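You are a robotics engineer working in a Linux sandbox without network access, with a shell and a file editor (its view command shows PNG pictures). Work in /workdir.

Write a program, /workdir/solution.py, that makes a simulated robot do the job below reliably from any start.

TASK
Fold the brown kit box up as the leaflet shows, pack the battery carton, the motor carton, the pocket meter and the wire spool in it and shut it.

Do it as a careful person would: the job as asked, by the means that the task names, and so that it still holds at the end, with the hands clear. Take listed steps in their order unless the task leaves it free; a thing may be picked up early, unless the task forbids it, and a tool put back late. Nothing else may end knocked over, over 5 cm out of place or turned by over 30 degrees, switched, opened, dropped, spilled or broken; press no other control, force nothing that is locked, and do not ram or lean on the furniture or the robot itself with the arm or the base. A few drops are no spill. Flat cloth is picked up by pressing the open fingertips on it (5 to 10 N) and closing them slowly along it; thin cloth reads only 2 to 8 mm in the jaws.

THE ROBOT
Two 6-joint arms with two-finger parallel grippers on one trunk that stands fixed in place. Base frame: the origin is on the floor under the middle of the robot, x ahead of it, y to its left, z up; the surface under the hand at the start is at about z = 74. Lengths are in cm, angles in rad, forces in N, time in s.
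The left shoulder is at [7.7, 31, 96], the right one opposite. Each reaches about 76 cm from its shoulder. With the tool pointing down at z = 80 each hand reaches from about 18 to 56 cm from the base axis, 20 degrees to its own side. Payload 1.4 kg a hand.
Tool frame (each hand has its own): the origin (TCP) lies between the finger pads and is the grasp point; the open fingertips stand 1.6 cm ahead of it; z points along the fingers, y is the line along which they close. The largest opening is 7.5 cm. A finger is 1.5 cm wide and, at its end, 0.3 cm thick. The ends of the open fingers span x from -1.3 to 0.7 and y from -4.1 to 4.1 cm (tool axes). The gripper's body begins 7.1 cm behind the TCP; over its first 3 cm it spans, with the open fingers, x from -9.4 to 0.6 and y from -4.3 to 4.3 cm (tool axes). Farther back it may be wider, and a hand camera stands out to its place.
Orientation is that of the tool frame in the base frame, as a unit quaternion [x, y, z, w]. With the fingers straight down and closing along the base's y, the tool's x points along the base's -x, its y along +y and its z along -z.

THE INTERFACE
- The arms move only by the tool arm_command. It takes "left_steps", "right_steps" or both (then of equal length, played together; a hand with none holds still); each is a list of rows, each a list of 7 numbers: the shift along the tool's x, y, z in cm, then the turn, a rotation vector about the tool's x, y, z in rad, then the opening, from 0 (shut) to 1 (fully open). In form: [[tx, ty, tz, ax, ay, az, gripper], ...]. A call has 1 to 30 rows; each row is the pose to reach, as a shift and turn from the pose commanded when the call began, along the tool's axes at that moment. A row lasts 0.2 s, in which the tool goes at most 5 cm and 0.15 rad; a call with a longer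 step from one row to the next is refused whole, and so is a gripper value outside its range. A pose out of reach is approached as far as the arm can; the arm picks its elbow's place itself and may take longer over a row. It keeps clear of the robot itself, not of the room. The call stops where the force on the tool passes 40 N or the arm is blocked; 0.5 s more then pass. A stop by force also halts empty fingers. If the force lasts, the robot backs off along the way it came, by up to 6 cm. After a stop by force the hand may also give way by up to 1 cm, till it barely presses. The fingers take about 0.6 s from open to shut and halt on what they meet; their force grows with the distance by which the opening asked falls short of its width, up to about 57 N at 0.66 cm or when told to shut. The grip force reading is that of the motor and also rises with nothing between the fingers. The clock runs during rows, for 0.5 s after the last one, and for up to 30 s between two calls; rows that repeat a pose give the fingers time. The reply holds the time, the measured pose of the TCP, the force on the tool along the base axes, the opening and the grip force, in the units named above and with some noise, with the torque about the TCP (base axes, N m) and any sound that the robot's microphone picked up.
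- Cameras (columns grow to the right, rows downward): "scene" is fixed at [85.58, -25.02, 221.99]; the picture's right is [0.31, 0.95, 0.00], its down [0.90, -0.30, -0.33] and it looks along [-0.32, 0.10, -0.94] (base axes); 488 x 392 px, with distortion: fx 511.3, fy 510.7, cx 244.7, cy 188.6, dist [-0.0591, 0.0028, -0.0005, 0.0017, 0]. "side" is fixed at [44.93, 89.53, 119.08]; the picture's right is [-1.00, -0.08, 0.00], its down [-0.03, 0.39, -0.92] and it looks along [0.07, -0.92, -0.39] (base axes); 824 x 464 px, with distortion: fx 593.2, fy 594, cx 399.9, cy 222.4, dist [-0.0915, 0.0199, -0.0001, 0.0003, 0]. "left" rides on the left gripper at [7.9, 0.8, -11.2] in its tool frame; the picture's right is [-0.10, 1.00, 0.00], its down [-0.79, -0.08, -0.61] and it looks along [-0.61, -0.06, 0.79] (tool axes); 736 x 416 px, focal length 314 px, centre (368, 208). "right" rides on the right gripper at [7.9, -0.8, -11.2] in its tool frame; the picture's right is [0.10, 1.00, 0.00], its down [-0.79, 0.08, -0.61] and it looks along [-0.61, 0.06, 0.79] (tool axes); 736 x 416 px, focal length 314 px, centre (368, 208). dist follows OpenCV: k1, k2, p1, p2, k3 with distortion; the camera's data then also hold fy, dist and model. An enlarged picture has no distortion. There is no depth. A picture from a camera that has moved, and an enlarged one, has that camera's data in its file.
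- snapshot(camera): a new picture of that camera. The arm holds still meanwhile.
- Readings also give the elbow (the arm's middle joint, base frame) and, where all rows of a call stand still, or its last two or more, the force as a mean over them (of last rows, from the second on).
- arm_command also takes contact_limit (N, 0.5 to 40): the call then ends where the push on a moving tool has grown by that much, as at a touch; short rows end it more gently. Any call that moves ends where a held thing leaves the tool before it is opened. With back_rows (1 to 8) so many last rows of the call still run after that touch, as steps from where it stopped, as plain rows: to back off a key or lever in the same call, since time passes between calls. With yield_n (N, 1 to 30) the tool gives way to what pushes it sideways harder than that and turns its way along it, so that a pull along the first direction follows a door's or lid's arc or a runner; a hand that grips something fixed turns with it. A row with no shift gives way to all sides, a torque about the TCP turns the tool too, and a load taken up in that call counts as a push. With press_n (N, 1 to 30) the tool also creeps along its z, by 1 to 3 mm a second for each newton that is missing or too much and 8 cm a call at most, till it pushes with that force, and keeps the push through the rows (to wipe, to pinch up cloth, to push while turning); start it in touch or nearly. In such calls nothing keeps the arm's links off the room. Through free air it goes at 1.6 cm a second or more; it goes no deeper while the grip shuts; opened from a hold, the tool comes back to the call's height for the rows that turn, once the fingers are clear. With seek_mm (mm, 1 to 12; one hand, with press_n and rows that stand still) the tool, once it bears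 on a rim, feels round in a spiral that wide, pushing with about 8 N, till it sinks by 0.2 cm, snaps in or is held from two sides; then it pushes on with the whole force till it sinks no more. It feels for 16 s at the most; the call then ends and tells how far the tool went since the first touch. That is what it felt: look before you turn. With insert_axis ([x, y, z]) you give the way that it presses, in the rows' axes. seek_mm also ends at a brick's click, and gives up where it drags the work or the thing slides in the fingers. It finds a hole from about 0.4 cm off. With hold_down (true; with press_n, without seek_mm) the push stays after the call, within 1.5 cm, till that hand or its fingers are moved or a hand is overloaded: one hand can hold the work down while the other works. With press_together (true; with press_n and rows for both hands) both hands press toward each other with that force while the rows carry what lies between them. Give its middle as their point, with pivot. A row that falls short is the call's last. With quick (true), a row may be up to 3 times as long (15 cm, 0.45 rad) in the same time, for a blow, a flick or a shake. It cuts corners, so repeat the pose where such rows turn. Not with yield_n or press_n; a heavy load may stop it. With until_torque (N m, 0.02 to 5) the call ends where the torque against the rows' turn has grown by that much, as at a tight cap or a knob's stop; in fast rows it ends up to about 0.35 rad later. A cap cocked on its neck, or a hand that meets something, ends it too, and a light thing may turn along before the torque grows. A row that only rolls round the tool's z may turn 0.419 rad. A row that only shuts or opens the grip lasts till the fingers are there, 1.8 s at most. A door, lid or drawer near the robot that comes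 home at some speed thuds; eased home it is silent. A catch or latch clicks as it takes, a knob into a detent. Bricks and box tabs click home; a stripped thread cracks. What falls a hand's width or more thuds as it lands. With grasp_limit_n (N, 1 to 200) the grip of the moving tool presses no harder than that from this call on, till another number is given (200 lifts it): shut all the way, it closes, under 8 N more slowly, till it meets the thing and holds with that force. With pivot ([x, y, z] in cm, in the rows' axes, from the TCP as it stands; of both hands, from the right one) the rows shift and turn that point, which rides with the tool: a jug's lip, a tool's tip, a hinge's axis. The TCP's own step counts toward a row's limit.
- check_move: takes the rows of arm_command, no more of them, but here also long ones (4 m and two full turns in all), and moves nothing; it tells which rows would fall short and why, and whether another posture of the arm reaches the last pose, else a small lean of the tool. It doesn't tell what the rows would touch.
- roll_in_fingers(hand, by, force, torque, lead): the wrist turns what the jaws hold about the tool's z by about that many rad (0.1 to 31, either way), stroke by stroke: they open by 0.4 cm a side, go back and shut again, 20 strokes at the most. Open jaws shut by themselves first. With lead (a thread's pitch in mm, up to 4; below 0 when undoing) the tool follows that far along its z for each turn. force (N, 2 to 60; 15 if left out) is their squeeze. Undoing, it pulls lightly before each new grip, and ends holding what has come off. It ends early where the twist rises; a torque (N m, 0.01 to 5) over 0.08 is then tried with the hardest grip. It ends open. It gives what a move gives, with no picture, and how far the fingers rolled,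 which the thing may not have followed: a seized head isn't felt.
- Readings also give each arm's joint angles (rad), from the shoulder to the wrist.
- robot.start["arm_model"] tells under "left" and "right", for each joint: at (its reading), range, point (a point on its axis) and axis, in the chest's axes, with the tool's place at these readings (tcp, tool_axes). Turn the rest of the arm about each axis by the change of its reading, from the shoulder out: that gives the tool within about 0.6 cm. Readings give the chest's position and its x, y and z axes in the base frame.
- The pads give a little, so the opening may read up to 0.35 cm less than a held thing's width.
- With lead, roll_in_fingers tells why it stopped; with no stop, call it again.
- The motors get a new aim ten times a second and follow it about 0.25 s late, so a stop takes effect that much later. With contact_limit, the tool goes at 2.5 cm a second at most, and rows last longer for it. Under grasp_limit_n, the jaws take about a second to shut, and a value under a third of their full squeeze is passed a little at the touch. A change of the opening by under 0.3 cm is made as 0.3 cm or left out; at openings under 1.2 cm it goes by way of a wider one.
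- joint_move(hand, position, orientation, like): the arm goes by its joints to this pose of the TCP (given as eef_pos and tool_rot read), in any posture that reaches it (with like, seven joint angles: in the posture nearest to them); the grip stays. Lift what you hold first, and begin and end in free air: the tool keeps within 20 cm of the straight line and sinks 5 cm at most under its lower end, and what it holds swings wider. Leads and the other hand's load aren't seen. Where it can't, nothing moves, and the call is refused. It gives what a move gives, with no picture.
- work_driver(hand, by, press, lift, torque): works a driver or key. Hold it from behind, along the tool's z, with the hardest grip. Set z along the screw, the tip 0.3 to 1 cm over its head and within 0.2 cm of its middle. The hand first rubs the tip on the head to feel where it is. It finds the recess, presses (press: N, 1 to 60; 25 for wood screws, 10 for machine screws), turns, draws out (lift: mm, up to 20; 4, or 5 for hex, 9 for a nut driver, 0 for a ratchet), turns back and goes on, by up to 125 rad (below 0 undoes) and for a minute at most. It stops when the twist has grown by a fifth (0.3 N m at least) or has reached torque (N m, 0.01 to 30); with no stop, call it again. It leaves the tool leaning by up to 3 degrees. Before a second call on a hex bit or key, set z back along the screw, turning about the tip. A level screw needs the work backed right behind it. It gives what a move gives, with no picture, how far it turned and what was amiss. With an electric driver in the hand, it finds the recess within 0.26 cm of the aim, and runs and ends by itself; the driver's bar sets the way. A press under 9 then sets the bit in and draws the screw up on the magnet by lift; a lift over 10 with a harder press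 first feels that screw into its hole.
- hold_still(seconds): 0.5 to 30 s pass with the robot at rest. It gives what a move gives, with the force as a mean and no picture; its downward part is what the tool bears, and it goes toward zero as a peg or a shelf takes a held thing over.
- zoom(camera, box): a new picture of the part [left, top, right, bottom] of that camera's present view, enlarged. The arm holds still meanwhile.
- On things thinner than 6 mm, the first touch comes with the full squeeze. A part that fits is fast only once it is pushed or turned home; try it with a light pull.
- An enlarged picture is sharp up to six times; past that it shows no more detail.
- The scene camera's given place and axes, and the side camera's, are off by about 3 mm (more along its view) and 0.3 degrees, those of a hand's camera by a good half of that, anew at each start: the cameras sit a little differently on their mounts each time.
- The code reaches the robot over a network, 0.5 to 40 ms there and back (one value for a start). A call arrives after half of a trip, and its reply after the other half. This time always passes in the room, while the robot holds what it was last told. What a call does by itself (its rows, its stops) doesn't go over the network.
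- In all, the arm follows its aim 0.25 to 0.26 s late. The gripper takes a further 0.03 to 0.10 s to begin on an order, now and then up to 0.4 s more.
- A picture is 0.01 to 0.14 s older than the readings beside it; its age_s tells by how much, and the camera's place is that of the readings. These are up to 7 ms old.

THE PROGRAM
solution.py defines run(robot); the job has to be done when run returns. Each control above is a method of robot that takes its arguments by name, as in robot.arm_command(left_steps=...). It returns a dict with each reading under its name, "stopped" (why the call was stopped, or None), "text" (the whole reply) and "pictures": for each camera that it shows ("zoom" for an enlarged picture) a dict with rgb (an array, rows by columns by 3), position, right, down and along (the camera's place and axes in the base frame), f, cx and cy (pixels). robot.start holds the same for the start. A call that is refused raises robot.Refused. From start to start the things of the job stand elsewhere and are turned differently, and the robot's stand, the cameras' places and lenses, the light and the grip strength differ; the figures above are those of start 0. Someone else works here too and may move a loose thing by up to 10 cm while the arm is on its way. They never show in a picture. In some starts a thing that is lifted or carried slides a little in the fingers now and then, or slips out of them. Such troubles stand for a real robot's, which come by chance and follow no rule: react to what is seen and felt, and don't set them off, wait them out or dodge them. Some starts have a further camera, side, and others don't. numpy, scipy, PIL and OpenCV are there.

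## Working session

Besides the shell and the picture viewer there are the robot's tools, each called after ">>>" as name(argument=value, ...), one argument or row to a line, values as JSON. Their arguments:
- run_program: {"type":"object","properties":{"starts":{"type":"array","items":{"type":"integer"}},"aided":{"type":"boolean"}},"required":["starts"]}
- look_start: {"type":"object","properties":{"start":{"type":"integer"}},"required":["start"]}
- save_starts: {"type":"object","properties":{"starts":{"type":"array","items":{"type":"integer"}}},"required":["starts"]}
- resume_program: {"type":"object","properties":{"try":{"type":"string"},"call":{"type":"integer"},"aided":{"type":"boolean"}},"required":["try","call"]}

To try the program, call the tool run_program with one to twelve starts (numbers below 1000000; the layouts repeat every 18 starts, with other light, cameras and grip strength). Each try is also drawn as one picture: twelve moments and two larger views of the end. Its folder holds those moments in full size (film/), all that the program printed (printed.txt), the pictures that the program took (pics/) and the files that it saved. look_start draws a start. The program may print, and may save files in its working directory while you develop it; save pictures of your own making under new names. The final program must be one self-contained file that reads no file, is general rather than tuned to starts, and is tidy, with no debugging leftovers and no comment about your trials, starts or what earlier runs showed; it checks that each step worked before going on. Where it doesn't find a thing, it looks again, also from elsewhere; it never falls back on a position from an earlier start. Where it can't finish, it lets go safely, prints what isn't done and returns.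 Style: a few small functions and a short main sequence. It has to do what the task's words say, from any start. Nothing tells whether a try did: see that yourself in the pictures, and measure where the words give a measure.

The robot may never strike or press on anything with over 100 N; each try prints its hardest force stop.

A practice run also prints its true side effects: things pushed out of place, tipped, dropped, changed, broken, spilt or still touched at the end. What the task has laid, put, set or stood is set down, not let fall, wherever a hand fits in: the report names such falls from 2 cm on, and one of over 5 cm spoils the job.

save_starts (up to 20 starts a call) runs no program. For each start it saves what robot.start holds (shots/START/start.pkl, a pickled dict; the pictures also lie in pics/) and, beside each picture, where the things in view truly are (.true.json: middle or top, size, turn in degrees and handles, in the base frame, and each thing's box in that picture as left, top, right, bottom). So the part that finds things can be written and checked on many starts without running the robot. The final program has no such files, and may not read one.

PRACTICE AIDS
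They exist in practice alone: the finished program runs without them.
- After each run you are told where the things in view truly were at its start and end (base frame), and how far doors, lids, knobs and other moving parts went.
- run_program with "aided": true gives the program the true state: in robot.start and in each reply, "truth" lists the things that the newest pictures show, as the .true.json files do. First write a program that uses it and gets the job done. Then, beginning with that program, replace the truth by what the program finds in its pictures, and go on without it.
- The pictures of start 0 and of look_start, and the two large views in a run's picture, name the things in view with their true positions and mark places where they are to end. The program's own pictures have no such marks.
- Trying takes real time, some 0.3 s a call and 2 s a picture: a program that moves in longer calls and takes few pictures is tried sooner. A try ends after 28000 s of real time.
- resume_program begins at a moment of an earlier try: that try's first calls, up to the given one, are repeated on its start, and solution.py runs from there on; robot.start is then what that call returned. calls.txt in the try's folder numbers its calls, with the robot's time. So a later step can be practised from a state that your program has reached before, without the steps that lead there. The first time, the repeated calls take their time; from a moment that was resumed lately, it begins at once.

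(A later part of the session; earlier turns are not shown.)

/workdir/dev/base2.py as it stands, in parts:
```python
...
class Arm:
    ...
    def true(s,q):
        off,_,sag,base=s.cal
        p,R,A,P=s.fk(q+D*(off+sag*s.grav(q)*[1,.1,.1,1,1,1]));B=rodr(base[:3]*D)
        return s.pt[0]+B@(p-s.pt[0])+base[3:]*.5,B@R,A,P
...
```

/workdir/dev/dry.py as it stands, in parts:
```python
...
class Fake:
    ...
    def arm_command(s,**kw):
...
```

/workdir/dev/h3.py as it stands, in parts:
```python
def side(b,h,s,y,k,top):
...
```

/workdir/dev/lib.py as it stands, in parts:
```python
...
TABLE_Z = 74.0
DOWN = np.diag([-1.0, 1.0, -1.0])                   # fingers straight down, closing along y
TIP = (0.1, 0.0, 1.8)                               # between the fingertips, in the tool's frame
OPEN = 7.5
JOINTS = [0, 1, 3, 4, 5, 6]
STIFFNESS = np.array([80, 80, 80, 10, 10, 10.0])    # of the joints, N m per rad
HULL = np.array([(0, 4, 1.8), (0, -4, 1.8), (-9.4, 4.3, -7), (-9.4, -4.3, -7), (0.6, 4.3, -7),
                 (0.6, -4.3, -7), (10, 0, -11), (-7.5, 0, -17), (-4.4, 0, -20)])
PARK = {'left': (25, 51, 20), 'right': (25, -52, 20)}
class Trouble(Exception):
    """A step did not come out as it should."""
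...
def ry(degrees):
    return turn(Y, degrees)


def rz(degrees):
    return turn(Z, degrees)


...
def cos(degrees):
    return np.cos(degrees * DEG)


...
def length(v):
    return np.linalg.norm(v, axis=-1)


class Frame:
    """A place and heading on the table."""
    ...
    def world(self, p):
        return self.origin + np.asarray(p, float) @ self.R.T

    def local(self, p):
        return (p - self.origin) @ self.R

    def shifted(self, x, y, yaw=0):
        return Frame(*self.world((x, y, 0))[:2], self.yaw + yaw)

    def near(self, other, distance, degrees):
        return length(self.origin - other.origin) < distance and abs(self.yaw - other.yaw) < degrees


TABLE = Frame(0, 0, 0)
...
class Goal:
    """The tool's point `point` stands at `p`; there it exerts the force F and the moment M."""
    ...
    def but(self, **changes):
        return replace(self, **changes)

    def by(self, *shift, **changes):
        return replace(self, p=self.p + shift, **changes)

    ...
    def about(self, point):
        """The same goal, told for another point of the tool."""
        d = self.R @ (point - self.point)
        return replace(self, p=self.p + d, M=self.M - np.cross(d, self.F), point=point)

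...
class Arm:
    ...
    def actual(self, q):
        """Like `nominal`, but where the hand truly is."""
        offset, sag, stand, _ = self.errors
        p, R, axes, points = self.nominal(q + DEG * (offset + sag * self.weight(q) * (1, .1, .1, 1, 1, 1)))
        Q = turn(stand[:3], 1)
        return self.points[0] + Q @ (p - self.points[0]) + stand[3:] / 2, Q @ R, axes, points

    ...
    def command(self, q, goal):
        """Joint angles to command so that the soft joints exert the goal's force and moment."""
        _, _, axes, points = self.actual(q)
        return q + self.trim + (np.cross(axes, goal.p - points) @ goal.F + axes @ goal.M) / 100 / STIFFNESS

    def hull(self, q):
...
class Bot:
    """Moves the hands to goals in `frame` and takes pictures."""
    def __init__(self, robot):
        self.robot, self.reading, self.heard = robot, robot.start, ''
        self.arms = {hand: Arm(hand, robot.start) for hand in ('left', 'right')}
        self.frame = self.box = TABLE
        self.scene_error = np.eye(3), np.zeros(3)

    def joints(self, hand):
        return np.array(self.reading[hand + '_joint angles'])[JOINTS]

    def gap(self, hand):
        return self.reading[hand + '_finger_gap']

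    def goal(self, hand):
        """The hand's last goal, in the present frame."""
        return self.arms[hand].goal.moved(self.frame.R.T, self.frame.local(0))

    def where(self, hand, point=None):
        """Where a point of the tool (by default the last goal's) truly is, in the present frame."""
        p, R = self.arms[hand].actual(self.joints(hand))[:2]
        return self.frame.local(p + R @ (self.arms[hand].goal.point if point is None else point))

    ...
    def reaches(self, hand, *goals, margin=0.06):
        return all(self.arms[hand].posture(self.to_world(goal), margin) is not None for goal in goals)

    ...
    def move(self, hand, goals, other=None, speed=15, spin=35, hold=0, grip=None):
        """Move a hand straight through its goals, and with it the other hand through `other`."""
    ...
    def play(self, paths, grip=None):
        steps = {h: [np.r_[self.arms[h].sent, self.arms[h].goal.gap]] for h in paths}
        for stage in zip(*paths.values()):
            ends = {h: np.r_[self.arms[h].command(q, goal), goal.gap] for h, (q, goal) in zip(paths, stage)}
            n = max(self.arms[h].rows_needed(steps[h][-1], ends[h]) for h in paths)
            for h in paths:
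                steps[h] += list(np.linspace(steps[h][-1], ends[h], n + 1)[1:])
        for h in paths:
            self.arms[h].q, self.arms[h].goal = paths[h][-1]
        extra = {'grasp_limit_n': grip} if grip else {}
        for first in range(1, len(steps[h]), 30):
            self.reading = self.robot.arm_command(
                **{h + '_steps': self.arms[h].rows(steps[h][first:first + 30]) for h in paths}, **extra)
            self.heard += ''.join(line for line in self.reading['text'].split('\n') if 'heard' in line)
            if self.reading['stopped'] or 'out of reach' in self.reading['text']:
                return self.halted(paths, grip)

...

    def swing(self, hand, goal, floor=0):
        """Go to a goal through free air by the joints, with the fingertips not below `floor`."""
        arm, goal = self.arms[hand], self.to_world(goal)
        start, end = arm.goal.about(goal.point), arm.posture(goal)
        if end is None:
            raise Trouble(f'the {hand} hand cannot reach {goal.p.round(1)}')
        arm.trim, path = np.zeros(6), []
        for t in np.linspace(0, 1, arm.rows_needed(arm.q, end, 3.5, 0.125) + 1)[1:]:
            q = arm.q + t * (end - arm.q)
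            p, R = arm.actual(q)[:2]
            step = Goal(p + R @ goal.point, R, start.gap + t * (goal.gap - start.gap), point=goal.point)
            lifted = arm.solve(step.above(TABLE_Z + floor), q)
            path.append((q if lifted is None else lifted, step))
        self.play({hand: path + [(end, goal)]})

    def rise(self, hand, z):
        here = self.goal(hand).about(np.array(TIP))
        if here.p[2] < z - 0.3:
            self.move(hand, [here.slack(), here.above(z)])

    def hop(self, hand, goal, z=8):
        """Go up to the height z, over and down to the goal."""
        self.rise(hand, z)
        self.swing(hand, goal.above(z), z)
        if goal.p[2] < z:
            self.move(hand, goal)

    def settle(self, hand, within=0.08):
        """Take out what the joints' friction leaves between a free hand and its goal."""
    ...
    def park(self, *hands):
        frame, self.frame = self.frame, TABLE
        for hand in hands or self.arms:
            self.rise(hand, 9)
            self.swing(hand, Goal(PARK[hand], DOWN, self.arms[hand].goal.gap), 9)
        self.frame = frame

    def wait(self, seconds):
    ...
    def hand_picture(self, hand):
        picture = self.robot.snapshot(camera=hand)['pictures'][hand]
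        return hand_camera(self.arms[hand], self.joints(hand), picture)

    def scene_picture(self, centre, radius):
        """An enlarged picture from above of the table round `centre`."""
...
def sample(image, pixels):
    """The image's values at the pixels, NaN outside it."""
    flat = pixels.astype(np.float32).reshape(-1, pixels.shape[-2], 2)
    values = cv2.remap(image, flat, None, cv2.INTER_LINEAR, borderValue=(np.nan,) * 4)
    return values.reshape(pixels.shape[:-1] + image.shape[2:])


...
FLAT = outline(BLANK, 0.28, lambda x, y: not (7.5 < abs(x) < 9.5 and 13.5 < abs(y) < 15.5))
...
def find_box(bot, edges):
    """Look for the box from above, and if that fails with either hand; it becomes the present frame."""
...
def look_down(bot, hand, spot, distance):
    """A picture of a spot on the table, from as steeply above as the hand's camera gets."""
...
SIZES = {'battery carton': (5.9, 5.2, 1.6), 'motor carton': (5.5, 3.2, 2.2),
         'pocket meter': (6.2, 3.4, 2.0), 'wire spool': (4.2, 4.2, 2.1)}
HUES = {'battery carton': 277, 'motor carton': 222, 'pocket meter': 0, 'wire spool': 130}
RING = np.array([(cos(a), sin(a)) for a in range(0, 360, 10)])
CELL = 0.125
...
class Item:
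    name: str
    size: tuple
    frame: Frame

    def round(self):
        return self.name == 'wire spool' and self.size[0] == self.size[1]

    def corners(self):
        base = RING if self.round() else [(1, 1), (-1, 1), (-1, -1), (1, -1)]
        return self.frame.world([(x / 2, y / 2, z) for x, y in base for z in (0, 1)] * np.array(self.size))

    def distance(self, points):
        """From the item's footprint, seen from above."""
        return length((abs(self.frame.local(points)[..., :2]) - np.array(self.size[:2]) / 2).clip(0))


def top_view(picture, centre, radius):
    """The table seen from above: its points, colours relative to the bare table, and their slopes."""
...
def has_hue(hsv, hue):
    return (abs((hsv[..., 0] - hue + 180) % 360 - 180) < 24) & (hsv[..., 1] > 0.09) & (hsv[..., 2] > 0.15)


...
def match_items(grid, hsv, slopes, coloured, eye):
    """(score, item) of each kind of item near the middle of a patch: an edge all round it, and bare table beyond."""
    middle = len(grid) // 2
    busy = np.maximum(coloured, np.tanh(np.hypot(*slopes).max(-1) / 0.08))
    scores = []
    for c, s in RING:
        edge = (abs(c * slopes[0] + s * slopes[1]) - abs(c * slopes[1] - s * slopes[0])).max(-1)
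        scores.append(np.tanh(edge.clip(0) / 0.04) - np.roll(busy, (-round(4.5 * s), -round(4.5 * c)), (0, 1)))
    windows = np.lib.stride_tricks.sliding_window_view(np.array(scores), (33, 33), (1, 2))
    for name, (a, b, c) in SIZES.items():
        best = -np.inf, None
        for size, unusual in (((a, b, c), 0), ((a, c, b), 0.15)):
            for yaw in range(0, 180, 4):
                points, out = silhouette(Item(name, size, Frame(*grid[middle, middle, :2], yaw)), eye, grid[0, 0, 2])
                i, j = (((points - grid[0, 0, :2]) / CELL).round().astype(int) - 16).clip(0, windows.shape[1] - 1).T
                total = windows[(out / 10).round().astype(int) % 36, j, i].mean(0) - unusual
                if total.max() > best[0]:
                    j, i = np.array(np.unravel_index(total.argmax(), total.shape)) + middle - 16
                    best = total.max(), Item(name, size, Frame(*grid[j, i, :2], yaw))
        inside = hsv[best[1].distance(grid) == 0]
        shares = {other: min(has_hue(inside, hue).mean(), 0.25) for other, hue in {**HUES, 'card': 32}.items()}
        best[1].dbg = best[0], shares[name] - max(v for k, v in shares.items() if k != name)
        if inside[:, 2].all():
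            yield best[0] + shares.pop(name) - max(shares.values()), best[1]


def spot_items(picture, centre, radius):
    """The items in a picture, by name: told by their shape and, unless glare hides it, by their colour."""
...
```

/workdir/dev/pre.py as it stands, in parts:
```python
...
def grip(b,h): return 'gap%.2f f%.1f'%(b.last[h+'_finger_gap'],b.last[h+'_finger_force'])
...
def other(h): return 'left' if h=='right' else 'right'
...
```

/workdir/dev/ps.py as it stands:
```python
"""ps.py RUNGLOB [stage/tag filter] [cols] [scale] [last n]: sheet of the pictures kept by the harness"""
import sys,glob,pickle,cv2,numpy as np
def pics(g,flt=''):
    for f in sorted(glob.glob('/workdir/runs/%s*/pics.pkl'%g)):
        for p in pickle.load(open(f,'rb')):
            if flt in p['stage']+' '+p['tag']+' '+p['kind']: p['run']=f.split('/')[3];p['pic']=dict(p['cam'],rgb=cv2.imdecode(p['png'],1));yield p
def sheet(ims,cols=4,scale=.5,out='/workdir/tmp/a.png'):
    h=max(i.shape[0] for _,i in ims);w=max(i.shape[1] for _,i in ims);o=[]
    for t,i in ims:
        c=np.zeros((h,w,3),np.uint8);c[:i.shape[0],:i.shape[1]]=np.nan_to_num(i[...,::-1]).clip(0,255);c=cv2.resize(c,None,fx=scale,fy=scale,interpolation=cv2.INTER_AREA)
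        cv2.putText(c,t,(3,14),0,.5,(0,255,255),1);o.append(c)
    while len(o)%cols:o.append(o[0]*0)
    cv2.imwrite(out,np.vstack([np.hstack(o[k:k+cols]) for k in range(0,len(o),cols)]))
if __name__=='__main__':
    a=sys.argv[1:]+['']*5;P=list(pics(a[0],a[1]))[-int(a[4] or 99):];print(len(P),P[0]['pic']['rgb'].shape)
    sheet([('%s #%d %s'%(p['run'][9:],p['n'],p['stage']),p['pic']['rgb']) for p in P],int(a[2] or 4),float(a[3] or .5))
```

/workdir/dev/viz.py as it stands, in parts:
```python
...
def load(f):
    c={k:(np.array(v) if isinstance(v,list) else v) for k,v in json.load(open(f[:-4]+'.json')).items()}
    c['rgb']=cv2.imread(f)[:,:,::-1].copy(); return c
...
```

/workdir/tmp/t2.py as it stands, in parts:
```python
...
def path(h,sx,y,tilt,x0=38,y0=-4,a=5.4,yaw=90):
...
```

```bash
cd /workdir; python3 - <<'EOF'
s=open('src/d_items.py').read()
s=s.replace("""        inside = hsv[best[1].distance(grid) == 0]
        shares = {other: min(has_hue(inside, hue).mean(), 0.25) for other, hue in {**HUES, 'card': 32}.items()}
        best[1].dbg = best[0], shares[name] - max(v for k, v in shares.items() if k != name)
        if inside[:, 2].all():
            yield best[0] + shares.pop(name) - max(shares.values()), best[1]
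""","""        score, item = best
        inside = hsv[item.distance(grid) == 0]
        shares = {other: min(has_hue(inside, hue).mean(), 0.25) for other, hue in HUES.items()}
        if hsv[item.distance(grid) < 0.6, 2].all() and has_hue(inside, CARD_HUE).mean() < 0.6:
            yield score + shares.pop(name) - max(shares.values()), item
""").replace("RING = np","CARD_HUE = 32\nRING = np").replace("    frame: Frame\n","    frame: Frame\n")
s+='''

def find_items(bot, names):
    """Look for the items from above, then more widely, then with the left hand's camera."""
    bot.park()
    missing, middle = set(names), TABLE.world((46, 18, 0))
    for spot, radius in ((None, 28), (None, 45), ((32, 12), 20), ((52, 0), 20), ((55, 28), 20), ((30, 38), 20)):
        centre = middle if spot is None else TABLE.world((*spot, 0))
        picture = bot.scene_picture(centre, radius) if spot is None else look_down(bot, 'left', centre, 32)
        found = spot_items(picture, centre, radius)
        bot.items.update({name: found[name] for name in found if spot is None or name in missing})
        missing -= set(found)
        if not missing:
            return
    raise Trouble(f'the {" and the ".join(sorted(missing))} could not be found')


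def bare_table(bot):
    """A function that gives, for points of the table, how far it is bare all round them (the items apart)."""
    centre = TABLE.world((42, 0, 0))
    grid, hsv, slopes = top_view(bot.scene_picture(centre, 44), centre, 50)
    steep = np.hypot(*cv2.GaussianBlur(np.concatenate(slopes), (0, 0), 1.5).reshape(slopes.shape)).max(-1)
    taken = (steep > 0.025) | (hsv[..., 1] > 0.2) | (hsv[..., 2] < 0.45)
    for item in bot.items.values():
        taken &= item.distance(grid) > 2
    room = cv2.distanceTransform((~taken).astype(np.uint8), cv2.DIST_L2, 5) * CELL
    return lambda points: np.nan_to_num(sample(room, (np.atleast_2d(points)[:, :2] - grid[0, 0, :2]) / CELL))


# ---------------------------------------------------------------- moving the things to pack

def item_grip(place, tilt, gap, height=0):
    """The jaws round an item that lies at `place`, closing along that frame's y."""
    return Goal((place.x, place.y, 1.15 + height), place.R @ ry(tilt) @ DOWN, gap, point=(0, 0, 1))


def fits(bot, item, grip, height):
    """Can the left hand come down to this grip from that height, clear of the table and the other items?"""
    hull = np.r_[HULL[:2] * (1, (grip.gap + 1) / 8, 1), HULL[2:]]
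    hull = TABLE.world(grip.p + (hull - grip.point) @ grip.R.T)
    low, room = hull[:, 2] < TABLE_Z + 3.3, np.where(np.arange(len(hull)) < 2, 0.7, 3.5)
    return (hull[2:, 2].min() > TABLE_Z + 0.9
            and all((other.distance(hull) > room)[low].all() for other in bot.items.values() if other.name != item.name)
            and bot.reaches('left', grip, grip.by(0, 0, height)))


def plan_move(bot, item, places, steepest, height):
    """The most upright grip that suits both the item and one of the places: (from, to, tilt, width)."""
    sides = [(turn, item.size[0]) for turn in range(0, 360, 20)] if item.round() else [
        (0, item.size[1]), (180, item.size[1]), (90, item.size[0]), (270, item.size[0])]
    sides.sort(key=lambda side: (side[1], -cos(item.frame.yaw + side[0] + 20)))
    for tilt in (0, -10, 10, -20, 20, -28, -35, -41, -46, -50):
        for turn, width in sides if abs(tilt) <= steepest else ():
            start = item.frame.shifted(0, 0, turn)
            if fits(bot, item, item_grip(start, tilt, min(OPEN, width + 2.4)), 5):
                for end in places:
                    if fits(bot, item, item_grip(end, tilt, width + 1.2), height):
                        return start, end, tilt, width
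    return None


def move_item(bot, name, places, steepest=50, height=3):
    """Pick an item up, looking at it again from close by, and set it down at one of the places."""
    bot.frame = TABLE
    for _ in range(4):
        item = bot.items[name]
        plan = plan_move(bot, item, places, steepest, height)
        if plan is None:
            raise Trouble(f'there is no way to move the {name}')
        start, end, tilt, width = plan
        wide = item_grip(start, tilt, min(OPEN, width + 2.4))
        bot.hop('left', wide.but(p=wide.p - 4 * wide.R[:, 2] + 2.5 * Z, gap=OPEN), 7.5)
        seen = spot_items(bot.hand_picture('left'), item.frame.origin, 6).get(name)
        if seen is None:
            find_items(bot, [name])
            continue
        bot.items[name] = seen
        if length(seen.frame.origin - item.frame.origin) < 1.5:
            break
    else:
        raise Trouble(f'the {name} does not lie still')
    start, end, tilt, width = plan_move(bot, seen, places, steepest, height) or plan
    grasp(bot, name, item_grip(start, tilt, min(OPEN, width + 2.4)), width)
    carry(bot, name, item_grip(end, tilt, 0), width, height)
    bot.items[name] = Item(name, seen.size, end.shifted(0, 0, seen.frame.yaw - start.yaw))


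def grasp(bot, name, wide, width):
    bot.hop('left', wide.by(0, 0, 2.8), 3.9)
    bot.settle('left')
    bot.move('left', wide, speed=5)
    if bot.where('left')[2] > wide.p[2] + 0.8:
        raise Trouble(f'a finger came down on the {name}')
    if abs(bot.move('left', wide.but(gap=0), hold=6, grip=22) - width + 0.15) > 0.55:
        raise Trouble(f'the {name} is not in the jaws')
    bot.move('left', wide.by(0, 0, 3, gap=0), speed=6)


def carry(bot, name, end, width, height):
    """Carry the held item low over the table, at `height` only over the box's wall, and set it down."""
    def check():
        if bot.gap('left') < width - 1:
            raise Trouble(f'the {name} slipped out of the jaws')
    check()
    here = bot.goal('left')
    if height > 3:
        way = np.linspace(here.p, end.p + 3 * Z, 40)
        outside = way[abs(bot.box.local(TABLE.world(way))[:, :2]).max(1) > 15]
        edge = end.but(p=outside[-1]) if len(outside) else here
        bot.move('left', [edge, edge.by(0, 0, height - 3)], speed=12)
        check()
    bot.move('left', end.by(0, 0, height), speed=12)
    check()
    bot.move('left', [end.by(0, 0, 0.6), end.by(0, 0, 0.3 * (height > 3), F=-2 * Z)], speed=6)
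    check()
    bot.move('left', bot.goal('left').but(gap=width + 1.2, F=-Z), hold=2)
    bot.move('left', end.by(0, 0, max(height, 4), gap=width + 1.2), speed=8)
'''
open('src/d_items.py','w').write(s)

s=open('src/a_core.py').read()
s=s.replace("""        _, _, axes, points = self.actual(q)
        return q + self.trim + (np.cross(axes, goal.p - points) @ goal.F + axes @ goal.M) / 100 / STIFFNESS
""","""        p, _, axes, points = self.actual(q)
        push = (np.cross(axes, goal.p - points) @ goal.F + axes @ goal.M) / 100 / STIFFNESS
        return q + self.trim + push * min(1, BLOCKED / (length(self.actual(q + push)[0] - p) + 1e-9))
""").replace("JOINTS = [","BLOCKED = 9.2                                       # a command much farther than this from the hand counts as blocked\nJOINTS = [")
a=s.index("        extra = {'grasp_limit_n'");b=s.index("    def swing(")
s=s[:a]+'''        row = 1
        while row < len(steps[h]):
            rows = {h + '_steps': self.arms[h].rows(steps[h][row:row + 30]) for h in paths}
            self.reading = self.robot.arm_command(**rows, **({'grasp_limit_n': grip} if grip else {}))
            self.heard += ''.join(line for line in self.reading['text'].split('\\n') if 'heard' in line)
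            if self.reading['stopped'] or 'out of reach' in self.reading['text']:
                return self.halted(paths, grip)
            row += 30

    def halted(self, paths, grip):
        """After a stop the command is where the hand stands. Card that slips off a pad is no cause to give up."""
        stop = self.reading['stopped'] or 'a pose was out of reach'
        for h in paths:
            arm = self.arms[h]
            arm.q = arm.sent = self.joints(h)
            arm.goal = Goal(*arm.actual(arm.q)[:2], arm.goal.gap, point=(0, 0, 0))
        if 'left the tool' not in stop:
            raise Trouble(stop)
        behind = sum(length(np.array([q for q, _ in path]) - self.arms[h].q) for h, path in paths.items())
        self.play({h: path[behind.argmin():] + path[-1:] for h, path in paths.items()}, grip)

'''+s[b:]
s=s.replace("""        row = 1
        while row < len(steps[h]):
""","""        for row in range(1, len(steps[h]), 30):
""").replace("            row += 30\n","")
s=s.replace("        self.scene_error = np.eye(3), np.zeros(3)\n","        self.scene_error = np.eye(3), np.zeros(3)\n        self.items = {}\n",1)
s=s.replace("""        for hand in hands or self.arms:
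            self.rise(hand, 9)
            self.swing(hand, Goal(PARK[hand], DOWN, self.arms[hand].goal.gap), 9)
""","""        for hand in hands or self.arms:
            if length(self.goal(hand).about(np.array(TIP)).p - PARK[hand]) > 1:
                self.rise(hand, 9)
                self.swing(hand, Goal(PARK[hand], DOWN, self.arms[hand].goal.gap), 9)
""")
open('src/a_core.py','w').write(s)
EOF
cat > src/e_fold.py <<'EOF'
# ---------------------------------------------------------------- making room

def choose_workplace(bot):
    """Where the box is folded: where both hands reach, as far out as what stands behind it allows."""
    find_items(bot, SIZES)
    room = bare_table(bot)
    swept = np.array([(x, y, 0) for y in range(-36, 21, 2) for x in np.arange(10, 14.1 if y < -14 else 18.1)])
    for x in range(39, 34, -1):
        bot.workplace = Frame(x, -8, 0)
        points = bot.workplace.world(swept)
        blank = (abs(bot.box.local(points)[:, :2] - (0, -8)) < (15.5, 29.5)).all(1)
        if (room(points)[~blank] > 0.3).all():
            break


def in_the_way(bot, item):
    x, y, _ = bot.workplace.local(item.corners()).T
    return ((abs(x) < 19) & (y < 34)).any()


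def set_aside(bot, name):
    """Put an item to the left of the workplace, within easy reach."""
    spots = TABLE.world([(x, y, 0) for y in range(29, 46) for x in range(27, 55)])
    others = [item for item in bot.items.values() if item.name != name]
    spots = spots[(bare_table(bot)(spots) > 4.2) & (spots[:, 1] > bot.workplace.y + 37.2)]
    spots = sorted((p for p in spots if all(item.distance(p) > 4.5 for item in others)), key=lambda p: 2 * p[1] - p[0])
    move_item(bot, name, [Frame(*p[:2], 0) for p in spots[:150]])


def clear_table(bot):
    """Set aside, the nearest first, what lies in the way of the folding or too far off for an upright grip."""
    for _ in range(10):
        find_items(bot, SIZES)
        bot.frame = TABLE
        todo = [item for item in bot.items.values()
                if in_the_way(bot, item) or not plan_move(bot, item, [Frame(40, 0, 0)], 20, 7)]
        if not todo:
            return
        set_aside(bot, min(todo, key=lambda item: length(item.frame.origin - bot.arms['left'].points[0])).name)
    raise Trouble('the table could not be cleared')


def place_blank(bot):
    """Slide the blank to the workplace with two fingertips on its floor."""
    for _ in range(9):
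        box, place = look(bot, FLAT), bot.workplace
        if box.near(place, 1.0, 2.5):
            return
        start = Goal((0, -5, 0.3), DOWN, OPEN)
        if not bot.reaches('right', start, start.by(0, 0, 4)):
            start = start.by(-5, -4, 0)
        shift = (box.local(place.world(start.p)) - start.p) * (1, 1, 0)
        end = start.by(*shift, R=rz(np.clip(1.3 * (place.yaw - box.yaw), -40, 40)) @ DOWN, F=-8 * Z)
        pull = 3 * shift / max(length(shift), 1)
        bot.hop('right', start.by(0, 0, 1), 6)
        bot.move('right', [start.but(F=-8 * Z), start.but(F=pull - 8 * Z), end.but(F=pull - 8 * Z)], speed=4, spin=12, hold=1)
        bot.move('right', end.but(p=(*bot.where('right')[:2], 0.3), F=-2 * Z))
    raise Trouble('the blank could not be slid into place')


def look(bot, edges):
    bot.park()
    return find_box(bot, edges)
EOF
cat > src/f_main.py <<'EOF'
STEPS = [calibrate, choose_workplace, clear_table, place_blank]
EOF
cat > dev/t7.py <<'EOF'
import sys,pickle,json,time;sys.path.insert(0,'/workdir/dev')
from lib import *
# kinematic check of the item planning on all layouts (nominal arms)
class R: pass
for s in range(18):
    r=R();r.start=st=pickle.load(open(f'/workdir/shots/{s}/start.pkl','rb'));T={}
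    for k in st['pictures']: T.update({t['name']:t for t in json.load(open(f'/workdir/shots/{s}/pics/000_{k}.true.json'))['things']})
    bot=Bot(r);bot.items={n:Item(n,SIZES[n],Frame(*T[n]['centre'][:2],T[n]['yaw'])) for n in SIZES};bot.workplace=Frame(38,-8,0);o=str(s);t=time.time()
    for _ in range(6):
        todo=[i for i in bot.items.values() if in_the_way(bot,i) or not plan_move(bot,i,[Frame(40,0,0)],20,7)]
        if not todo: break
        i=min(todo,key=lambda item: length(item.frame.origin - bot.arms['left'].points[0]));name=i.name
        spots = TABLE.world([(x, y, 0) for y in range(30, 31 if s in (10,15,13) else 38) for x in range(33 if s in (0,3,9) else 28, 55)]);others = [item for item in bot.items.values() if item.name != name]
        spots = sorted((p for p in spots if all(item.distance(p) > 4.5 for item in others)), key=lambda p: 2 * p[1] - p[0])
        p=plan_move(bot,i,[Frame(*p[:2], 0) for p in spots[:150]],50,3)
        if not p: o+=' FAIL '+name+str(len(spots));break
        o+=' %s t%d w%.1f->%d,%d'%(name[:3],p[2],p[3],p[1].x,p[1].y);bot.items[name]=Item(name,i.size,p[1].shifted(0,0,i.frame.yaw-p[0].yaw))
    print(o,'%.1fs'%(time.time()-t))
EOF
./B; python3 dev/t7.py
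```

```text
0 bat t0 w5.2->54,30 wir t0 w4.2->46,30 mot t0 w3.2->39,30 poc t-46 w6.2->49,37 5.8s
1 mot t0 w3.2->54,30 bat t0 w5.2->46,30 poc t0 w3.4->53,37 0.1s
2 bat t0 w5.2->54,30 wir t0 w4.2->46,30 mot t-28 w3.2->38,30 4.0s
3 bat t0 w5.2->52,31 mot t0 w3.2->44,30 wir t0 w4.2->36,30 poc t0 w6.2->46,37 0.3s
4 bat t0 w5.2->54,30 wir t0 w4.2->46,30 poc t0 w3.4->38,30 mot t0 w3.2->50,37 0.1s
5 bat t0 w5.2->54,30 mot t0 w3.2->38,30 wir t0 w4.2->30,30 0.4s
6 wir t0 w4.2->54,30 mot t0 w3.2->46,30 poc t-10 w3.4->51,36 bat t-35 w5.2->38,30 4.8s
7 poc t0 w3.4->54,32 mot t0 w3.2->46,30 bat t0 w5.2->38,30 wir t0 w4.2->47,37 0.1s
8 mot t0 w3.2->54,30 poc t0 w3.4->46,30 bat t0 w5.2->53,37 wir t-35 w4.2->38,30 19.9s
9 mot t0 w3.2->54,30 wir t0 w4.2->46,30 poc t-20 w3.4->39,30 0.8s
10 mot t0 w3.2->54,30 poc t0 w3.4->46,30 wir t0 w4.2->38,30 bat t-28 w5.2->30,30 1.3s
11 poc t0 w3.4->54,30 bat t0 w5.2->46,33 wir t0 w4.2->38,30 mot t0 w3.2->30,30 0.1s
12 wir t0 w4.2->54,32 mot t0 w3.2->46,30 poc t0 w3.4->38,30 0.1s
13 bat t0 w5.2->54,30 wir t0 w4.2->46,30 mot t0 w5.5->38,30 poc t-28 w6.2->31,30 1.5s
14 poc t0 w3.4->52,30 wir t0 w4.2->53,37 1.1s
15 mot t0 w3.2->54,30 poc t0 w3.4->46,30 bat t-20 w5.2->38,30 wir t-20 w4.2->30,30 3.1s
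16 poc t0 w3.4->54,30 bat t0 w5.2->46,30 wir t0 w4.2->53,37 mot t0 w3.2->38,30 0.1s
17 mot t0 w3.2->54,30 bat t-28 w5.9->46,30 poc t-28 w3.4->54,37 6.3s
```

```bash
cd /workdir; cat > V <<'EOF'
#!/bin/bash
# V RUN [grep pattern] [width] [tail]
for d in /workdir/runs/$1*; do echo "--- $(basename $d)"; grep -E "${2:-==|!!}" $d/log.txt | grep -v "^left\|^right\|^world" | cut -c1-${3:-170} | tail -${4:-40}; done
EOF
chmod +x V; ./B
```

```text
(no output)
```

>>> run_program(
  starts=[0,2,11],
  aided=true,
)

```text
start 0: the program ran to its end; ended at 178 s after 123 calls; force stops 0; side effects: none; picture: runs/082_start0/film.png
truly, at the start (base frame, cm): brown kit box middle [41.7, -27.0, 74.1], turned -170.0 degrees; battery carton middle [42.9, 27.7, 74.8], turned 105.0 degrees; brown kit box inside top [41.7, -27.2, 74.3], turned -170.0 degrees; motor carton middle [42.5, 6.3, 75.1], turned 75.0 degrees; pocket meter middle [68.8, 7.2, 75.0], turned -96.0 degrees; wire spool middle [46.1, 16.0, 75.0], turned -116.0 degrees; brown kit box front wall middle [39.8, -15.6, 74.1], turned to -0.0 degrees (shut 90.0, open 0.0); brown kit box wall top middle [39.3, -12.9, 74.1], turned to -0.0 degrees (shut 90.0, open 0.0); brown kit box right front ear middle [28.9, -17.3, 74.1], turned to -0.0 degrees (shut 90.0, open 0.0); brown kit box inner wall middle [38.9, -10.2, 74.1], turned to 0.0 degrees (shut 90.0, open 0.0); brown kit box right side middle [30.8, -28.9, 74.1], turned to 0.0 degrees (shut 90.0, open 0.0); brown kit box left front ear middle [50.6, -13.6, 74.1], turned to -0.0 degrees (shut 90.0, open 0.0); brown kit box left side middle [52.6, -25.2, 74.1], turned to 0.0 degrees (shut 90.0, open 0.0); brown kit box back wall middle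 [43.7, -38.4, 74.1], turned to -0.0 degrees (shut 90.0, open 0.0); brown kit box right back ear middle [32.8, -40.2, 74.1], turned to 0.0 degrees (shut 90.0, open 0.0); brown kit box left back ear middle [54.5, -36.5, 74.1], turned to 0.0 degrees (shut 90.0, open 0.0)
truly, at the end (base frame, cm): brown kit box middle [41.7, -27.0, 74.1], turned -170.0 degrees; battery carton middle [54.6, 29.5, 74.8], turned -180.0 degrees; brown kit box inside top [41.7, -27.2, 74.3], turned -170.0 degrees; motor carton middle [42.5, 6.3, 75.1], turned 75.0 degrees; pocket meter middle [68.8, 7.2, 75.0], turned -96.0 degrees; wire spool middle [46.1, 16.0, 75.0], turned -116.0 degrees; brown kit box right lid wing middle [35.6, -51.3, 74.1], turned to 0.0 degrees (shut 90.0, open 0.0); brown kit box right back ear middle [32.8, -40.2, 74.1], turned to 0.0 degrees (shut 90.0, open 0.0); brown kit box lid middle [45.5, -49.3, 74.1], turned to 0.0 degrees (shut 90.0, open 0.0); brown kit box back wall middle [43.7, -38.4, 74.1], turned to -0.0 degrees (shut 90.0, open 0.0); brown kit box lid flap middle [47.3, -59.8, 74.1], turned to 0.0 degrees (shut 90.0, open 0.0); brown kit box right side middle [30.8, -28.9, 74.1], turned to 0.0 degrees (shut 90.0, open 0.0); brown kit box left lid wing middle [55.5, -48.0, 74.1], turned to 0.0 degrees (shut 90.0, open 0.0); brown kit box left back ear middle [54.5, -36.5, 74.1], turned to 0.0 degrees (shut 90.0, open 0.0); brown kit box right front ear middle [28.9, -17.3, 74.1], turned to -0.0 degrees (shut 90.0, open 0.0); brown kit box inner wall middle [38.9, -10.2, 74.1], turned to 0.0 degrees (shut 90.0, open 0.0)
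truly, parts that move: brown kit box front wall turns from 90 (shut) to 0 (open) degrees: -0 at the start, -0 to -0 on the way, -0 at the end; brown kit box wall top turns from 90 (shut) to 0 (open) degrees: -0 at the start, -0 to -0 on the way, -0 at the end; brown kit box right front ear turns from 90 (shut) to 0 (open) degrees: -0 at the start, -0 to -0 on the way, -0 at the end; brown kit box inner wall turns from 90 (shut) to 0 (open) degrees: 0 at the start, 0 to 0 on the way, 0 at the end; brown kit box right side turns from 90 (shut) to 0 (open) degrees: 0 at the start, 0 to 0 on the way, 0 at the end; brown kit box left front ear turns from 90 (shut) to 0 (open) degrees: -0 at the start, -0 to -0 on the way, -0 at the end; brown kit box left side turns from 90 (shut) to 0 (open) degrees: 0 at the start, 0 to 0 on the way, 0 at the end; brown kit box back wall turns from 90 (shut) to 0 (open) degrees: -0 at the start, -0 to -0 on the way, -0 at the end

start 2: the program ran to its end; ended at 350 s after 220 calls; force stops 0; side effects: kit box is still touched; picture: runs/082_start2/film.png
truly, at the start (base frame, cm): brown kit box middle [38.2, -5.9, 74.1], turned 150.0 degrees; battery carton middle [38.7, 26.8, 74.8], turned -158.0 degrees; brown kit box inside top [38.1, -6.0, 74.3], turned 150.0 degrees; motor carton middle [66.0, 28.5, 75.1], turned 178.0 degrees; pocket meter middle [30.0, 33.0, 75.0], turned -50.0 degrees; wire spool middle [54.7, 14.3, 75.0], turned 92.0 degrees; brown kit box right side middle [28.5, -0.4, 74.1], turned to 0.0 degrees (shut 90.0, open 0.0); brown kit box right back ear middle [22.9, -10.4, 74.1], turned to 0.0 degrees (shut 90.0, open 0.0); brown kit box right front ear middle [34.4, 9.8, 74.1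], turned to -0.0 degrees (shut 90.0, open 0.0); brown kit box back wall middle [32.4, -15.9, 74.1], turned to -0.0 degrees (shut 90.0, open 0.0); brown kit box front wall middle [43.9, 4.2, 74.1], turned to -0.0 degrees (shut 90.0, open 0.0); brown kit box wall top middle [45.3, 6.6, 74.1], turned to -0.0 degrees (shut 90.0, open 0.0); brown kit box inner wall middle [46.6, 8.9, 74.1], turned to -0.0 degrees (shut 90.0, open 0.0); brown kit box right lid wing middle [18.0, -20.8, 74.1], turned to 0.0 degrees (shut 90.0, open 0.0); brown kit box left side middle [47.8, -11.3, 74.1], turned to 0.0 degrees (shut 90.0, open 0.0); brown kit box lid middle [27.0, -25.5, 74.1], turned to 0.0 degrees (shut 90.0, open 0.0)
truly, at the end (base frame, cm): brown kit box middle [40.3, -8.9, 74.1], turned 161.0 degrees; battery carton middle [53.7, 29.2, 74.8], turned -179.0 degrees; brown kit box inside top [40.2, -9.1, 74.3], turned 161.0 degrees; motor carton middle [37.3, 28.8, 75.1], turned -180.0 degrees; pocket meter middle [30.0, 33.0, 75.0], turned -50.0 degrees; wire spool middle [45.5, 29.0, 75.0], turned 31.0 degrees; brown kit box back wall middle [36.5, -19.9, 74.1], turned to 0.0 degrees (shut 90.0, open 0.0); brown kit box left side middle [50.7, -12.6, 74.2], turned to 0.2 degrees (shut 90.0, open 0.0); brown kit box left back ear middle [46.9, -23.5, 74.2], turned to 0.2 degrees (shut 90.0, open 0.0); brown kit box right side middle [29.9, -5.3, 74.2], turned to 0.1 degrees (shut 90.0, open 0.0); brown kit box right back ear middle [26.1, -16.2, 74.2], turned to 0.1 degrees (shut 90.0, open 0.0); brown kit box front wall middle [44.1, 2.0, 74.2], turned to 0.1 degrees (shut 90.0, open 0.0); brown kit box lid middle [32.8, -30.3, 74.1], turned to -0.0 degrees (shut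 90.0, open 0.0); brown kit box left front ear middle [54.6, -1.5, 74.2], turned to -0.0 degrees (shut 90.0, open 0.0); brown kit box wall top middle [45.0, 4.6, 74.2], turned to 0.0 degrees (shut 90.0, open 0.0); brown kit box left lid wing middle [42.2, -33.9, 74.2], turned to 0.0 degrees (shut 90.0, open 0.0)
truly, parts that move: brown kit box right side turns from 90 (shut) to 0 (open) degrees: 0 at the start, 0 to 0.1 on the way, 0.1 at the end; brown kit box right back ear turns from 90 (shut) to 0 (open) degrees: 0 at the start, 0 to 0.1 on the way, 0.1 at the end; brown kit box right front ear turns from 90 (shut) to 0 (open) degrees: -0 at the start, -0 to -0 on the way, 0 at the end; brown kit box back wall turns from 90 (shut) to 0 (open) degrees: -0 at the start, -0 to -0 on the way, 0 at the end; brown kit box front wall turns from 90 (shut) to 0 (open) degrees: -0 at the start, -0 to 0.1 on the way, 0.1 at the end; brown kit box wall top turns from 90 (shut) to 0 (open) degrees: -0 at the start, -0 to -0 on the way, 0 at the end; brown kit box inner wall turns from 90 (shut) to 0 (open) degrees: -0 at the start, -0 to -0 on the way, -0 at the end; brown kit box right lid wing turns from 90 (shut) to 0 (open) degrees: 0 at the start, 0 to 0 on the way, 0 at the end

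start 11: the program ran to its end; ended at 154 s after 112 calls; force stops 0; side effects: none; picture: runs/082_start11/film.png
truly, at the start (base frame, cm): brown kit box middle [33.2, -18.1, 74.1], turned 168.0 degrees; battery carton middle [31.3, 26.1, 74.8], turned -29.0 degrees; brown kit box inside top [33.1, -18.3, 74.3], turned 168.0 degrees; motor carton middle [49.2, 16.4, 75.1], turned 85.0 degrees; pocket meter middle [23.2, 21.0, 75.0], turned -104.0 degrees; wire spool middle [42.1, 26.5, 75.0], turned -67.0 degrees; brown kit box right front ear middle [24.9, -4.2, 74.1], turned to -0.0 degrees (shut 90.0, open 0.0); brown kit box front wall middle [35.7, -6.8, 74.1], turned to -0.0 degrees (shut 90.0, open 0.0); brown kit box wall top middle [36.3, -4.1, 74.1], turned to -0.0 degrees (shut 90.0, open 0.0); brown kit box inner wall middle [36.9, -1.5, 74.1], turned to 0.0 degrees (shut 90.0, open 0.0); brown kit box right side middle [22.4, -15.7, 74.1], turned to 0.0 degrees (shut 90.0, open 0.0); brown kit box left front ear middle [46.5, -9.0, 74.1], turned to -0.0 degrees (shut 90.0, open 0.0); brown kit box right back ear middle [19.9, -27.0, 74.1], turned to 0.0 degrees (shut 90.0, open 0.0); brown kit box left side middle [44.0, -20.5, 74.1], turned to 0.0 degrees (shut 90.0, open 0.0); brown kit box back wall middle [30.7, -29.4, 74.1], turned to -0.0 degrees (shut 90.0, open 0.0); brown kit box left back ear middle [41.5, -31.7, 74.1], turned to 0.0 degrees (shut 90.0, open 0.0)
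truly, at the end (base frame, cm): brown kit box middle [33.2, -18.1, 74.1], turned 168.0 degrees; battery carton middle [31.3, 26.1, 74.8], turned -29.0 degrees; brown kit box inside top [33.1, -18.3, 74.3], turned 168.0 degrees; motor carton middle [49.2, 16.4, 75.1], turned 85.0 degrees; pocket meter middle [23.2, 21.0, 75.0], turned -104.0 degrees; wire spool middle [42.1, 26.5, 75.0], turned -67.0 degrees; brown kit box lid flap middle [26.0, -50.5, 74.1], turned to 0.0 degrees (shut 90.0, open 0.0); brown kit box lid middle [28.3, -40.2, 74.1], turned to 0.0 degrees (shut 90.0, open 0.0); brown kit box right lid wing middle [18.4, -38.3, 74.1], turned to 0.0 degrees (shut 90.0, open 0.0); brown kit box left lid wing middle [38.1, -42.7, 74.1], turned to 0.0 degrees (shut 90.0, open 0.0); brown kit box right front ear middle [24.9, -4.2, 74.1], turned to -0.0 degrees (shut 90.0, open 0.0); brown kit box inner wall middle [36.9, -1.5, 74.1], turned to 0.0 degrees (shut 90.0, open 0.0); brown kit box wall top middle [36.3, -4.1, 74.1], turned to -0.0 degrees (shut 90.0, open 0.0); brown kit box back wall middle [30.7, -29.4, 74.1], turned to -0.0 degrees (shut 90.0, open 0.0); brown kit box front wall middle [35.7, -6.8, 74.1], turned to -0.0 degrees (shut 90.0, open 0.0); brown kit box right back ear middle [19.9, -27.0, 74.1], turned to 0.0 degrees (shut 90.0, open 0.0)
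truly, parts that move: brown kit box right front ear turns from 90 (shut) to 0 (open) degrees: -0 at the start, -0 to -0 on the way, -0 at the end; brown kit box front wall turns from 90 (shut) to 0 (open) degrees: -0 at the start, -0 to -0 on the way, -0 at the end; brown kit box wall top turns from 90 (shut) to 0 (open) degrees: -0 at the start, -0 to -0 on the way, -0 at the end; brown kit box inner wall turns from 90 (shut) to 0 (open) degrees: 0 at the start, 0 to 0 on the way, 0 at the end; brown kit box right side turns from 90 (shut) to 0 (open) degrees: 0 at the start, 0 to 0 on the way, 0 at the end; brown kit box left front ear turns from 90 (shut) to 0 (open) degrees: -0 at the start, -0 to -0 on the way, -0 at the end; brown kit box right back ear turns from 90 (shut) to 0 (open) degrees: 0 at the start, 0 to 0 on the way, 0 at the end; brown kit box left side turns from 90 (shut) to 0 (open) degrees: 0 at the start, 0 to 0 on the way, 0 at the end
```

```bash
cd /workdir; ./V 082 "FAIL|!!|place_blank" 230 9; grep -A9 "== clear" runs/082_start0/log.txt | cut -c1-150; python3 dev/ps.py 082 "" 6 .36 30 >/dev/null; python3 - <<'EOF'
import sys;sys.path.insert(0,'/workdir/dev')
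import ps
from lib import *
o=[]
for p in ps.pics('082','bare_table'):
  if p['stage']=='clear_table' and not any(p['run'][9:]==t for t,_ in o):
    centre = TABLE.world((42, 0, 0));grid, hsv, slopes = top_view(p['pic'], centre, 50)
    steep = np.hypot(*cv2.GaussianBlur(np.concatenate(slopes), (0, 0), 1.5).reshape(slopes.shape)).max(-1)
    o+=[(p['run'][9:],cv2.cvtColor(hsv,cv2.COLOR_HSV2RGB)[::-1]*180),('',255*np.dstack([steep > 0.025,hsv[..., 1] > 0.2,hsv[..., 2] < 0.45])[::-1])]
ps.sheet(o,6,.32)
EOF
```

```text
--- 082_start0
== FAIL clear_table Trouble('the left hand cannot reach [53.9 30.  80.7]')  [('clear_table', 897), ('find_items', 750), ('park', 340), ('rise', 318), ('move', 264), ('line', 257)]
--- 082_start11
#112 !! ["left hand out of reach, approached as far as the arm can: row 1 (row 1: the arm would meet the robot's body; short by 1.7 cm and 0.035 rad)"] None
== FAIL clear_table Trouble('a pose was out of reach')  [('clear_table', 903), ('set_aside', 891), ('move_item', 828), ('grasp', 834), ('hop', 323), ('swing', 313), ('_play', 989), ('play', 286), ('halted', 296)]
--- 082_start2
#210 run.place_blank:919  |r g7.49 -0.3,-4.8,6.1 e-0.3,0.2,0.1 F2,2,0
#211 run.place_blank:919  |r g7.49 -0.1,-4.6,1.5 e-0.1,0.4,0.2 F-1,-1,3
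#212 run.place_blank:920  |r g7.49 0.8,-5.1,0.3 e0.4,0.0,0.0 F1,1,7
#213 run.place_blank:921  |r g7.49 0.8,-4.9,0.5 e0.0,0.2,0.2 F-1,-1,2
#217 run.place_blank:919  |r g7.49 0.2,-5.2,6.0 e0.2,-0.2,0.0 F-0,-1,1
#218 run.place_blank:919  |r g7.49 0.3,-5.0,1.6 e0.3,0.0,0.3 F1,-0,1
#219 run.place_blank:920  |r g7.49 1.6,-4.8,0.3 e1.3,0.3,0.0 F0,-2,7
#220 run.place_blank:921  |r g7.49 1.8,-4.9,0.4 e0.2,-0.1,0.1 F-6,-5,2
== FAIL place_blank Trouble('the blank could not be slid into place')  [('place_blank', 922)]
== clear_table call 107 t=0
#110 set_aside.move_item:817  |l g7.49 42.6,28.2,7.6 e0.1,0.0,-0.1 F-2,0,-0
#112 move_item.grasp:834  |l g7.49 42.3,28.3,4.0 e0.0,0.0,0.1 F-2,1,1
#113 move_item.grasp:835  |l g7.49 42.4,28.2,4.0 e0.0,-0.1,0.0 F5,-1,-1
#114 move_item.grasp:835  |l g7.49 42.5,28.2,4.0 e0.1,-0.1,0.0 F1,-0,1
#115 move_item.grasp:835  |l g7.49 42.3,28.2,3.8 e-0.1,0.0,-0.2 F2,-0,-0
#116 move_item.grasp:835  |l g7.49 42.3,28.4,3.8 e-0.1,0.1,-0.2 F3,-1,-2
#117 move_item.grasp:836  |l g7.49 42.4,28.4,1.3 e0.0,0.1,0.2 F-1,-0,2
#118 move_item.grasp:839  |l g5.18 42.3,28.3,1.3 e0.0,0.0,0.1 F1,-0,1
#119 move_item.grasp:841  batt@42.1,28.0,3.3 y105 t0 |l g5.18 42.0,28.3,3.7 e-0.4,0.1,-0.4 F0,0,-3
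```

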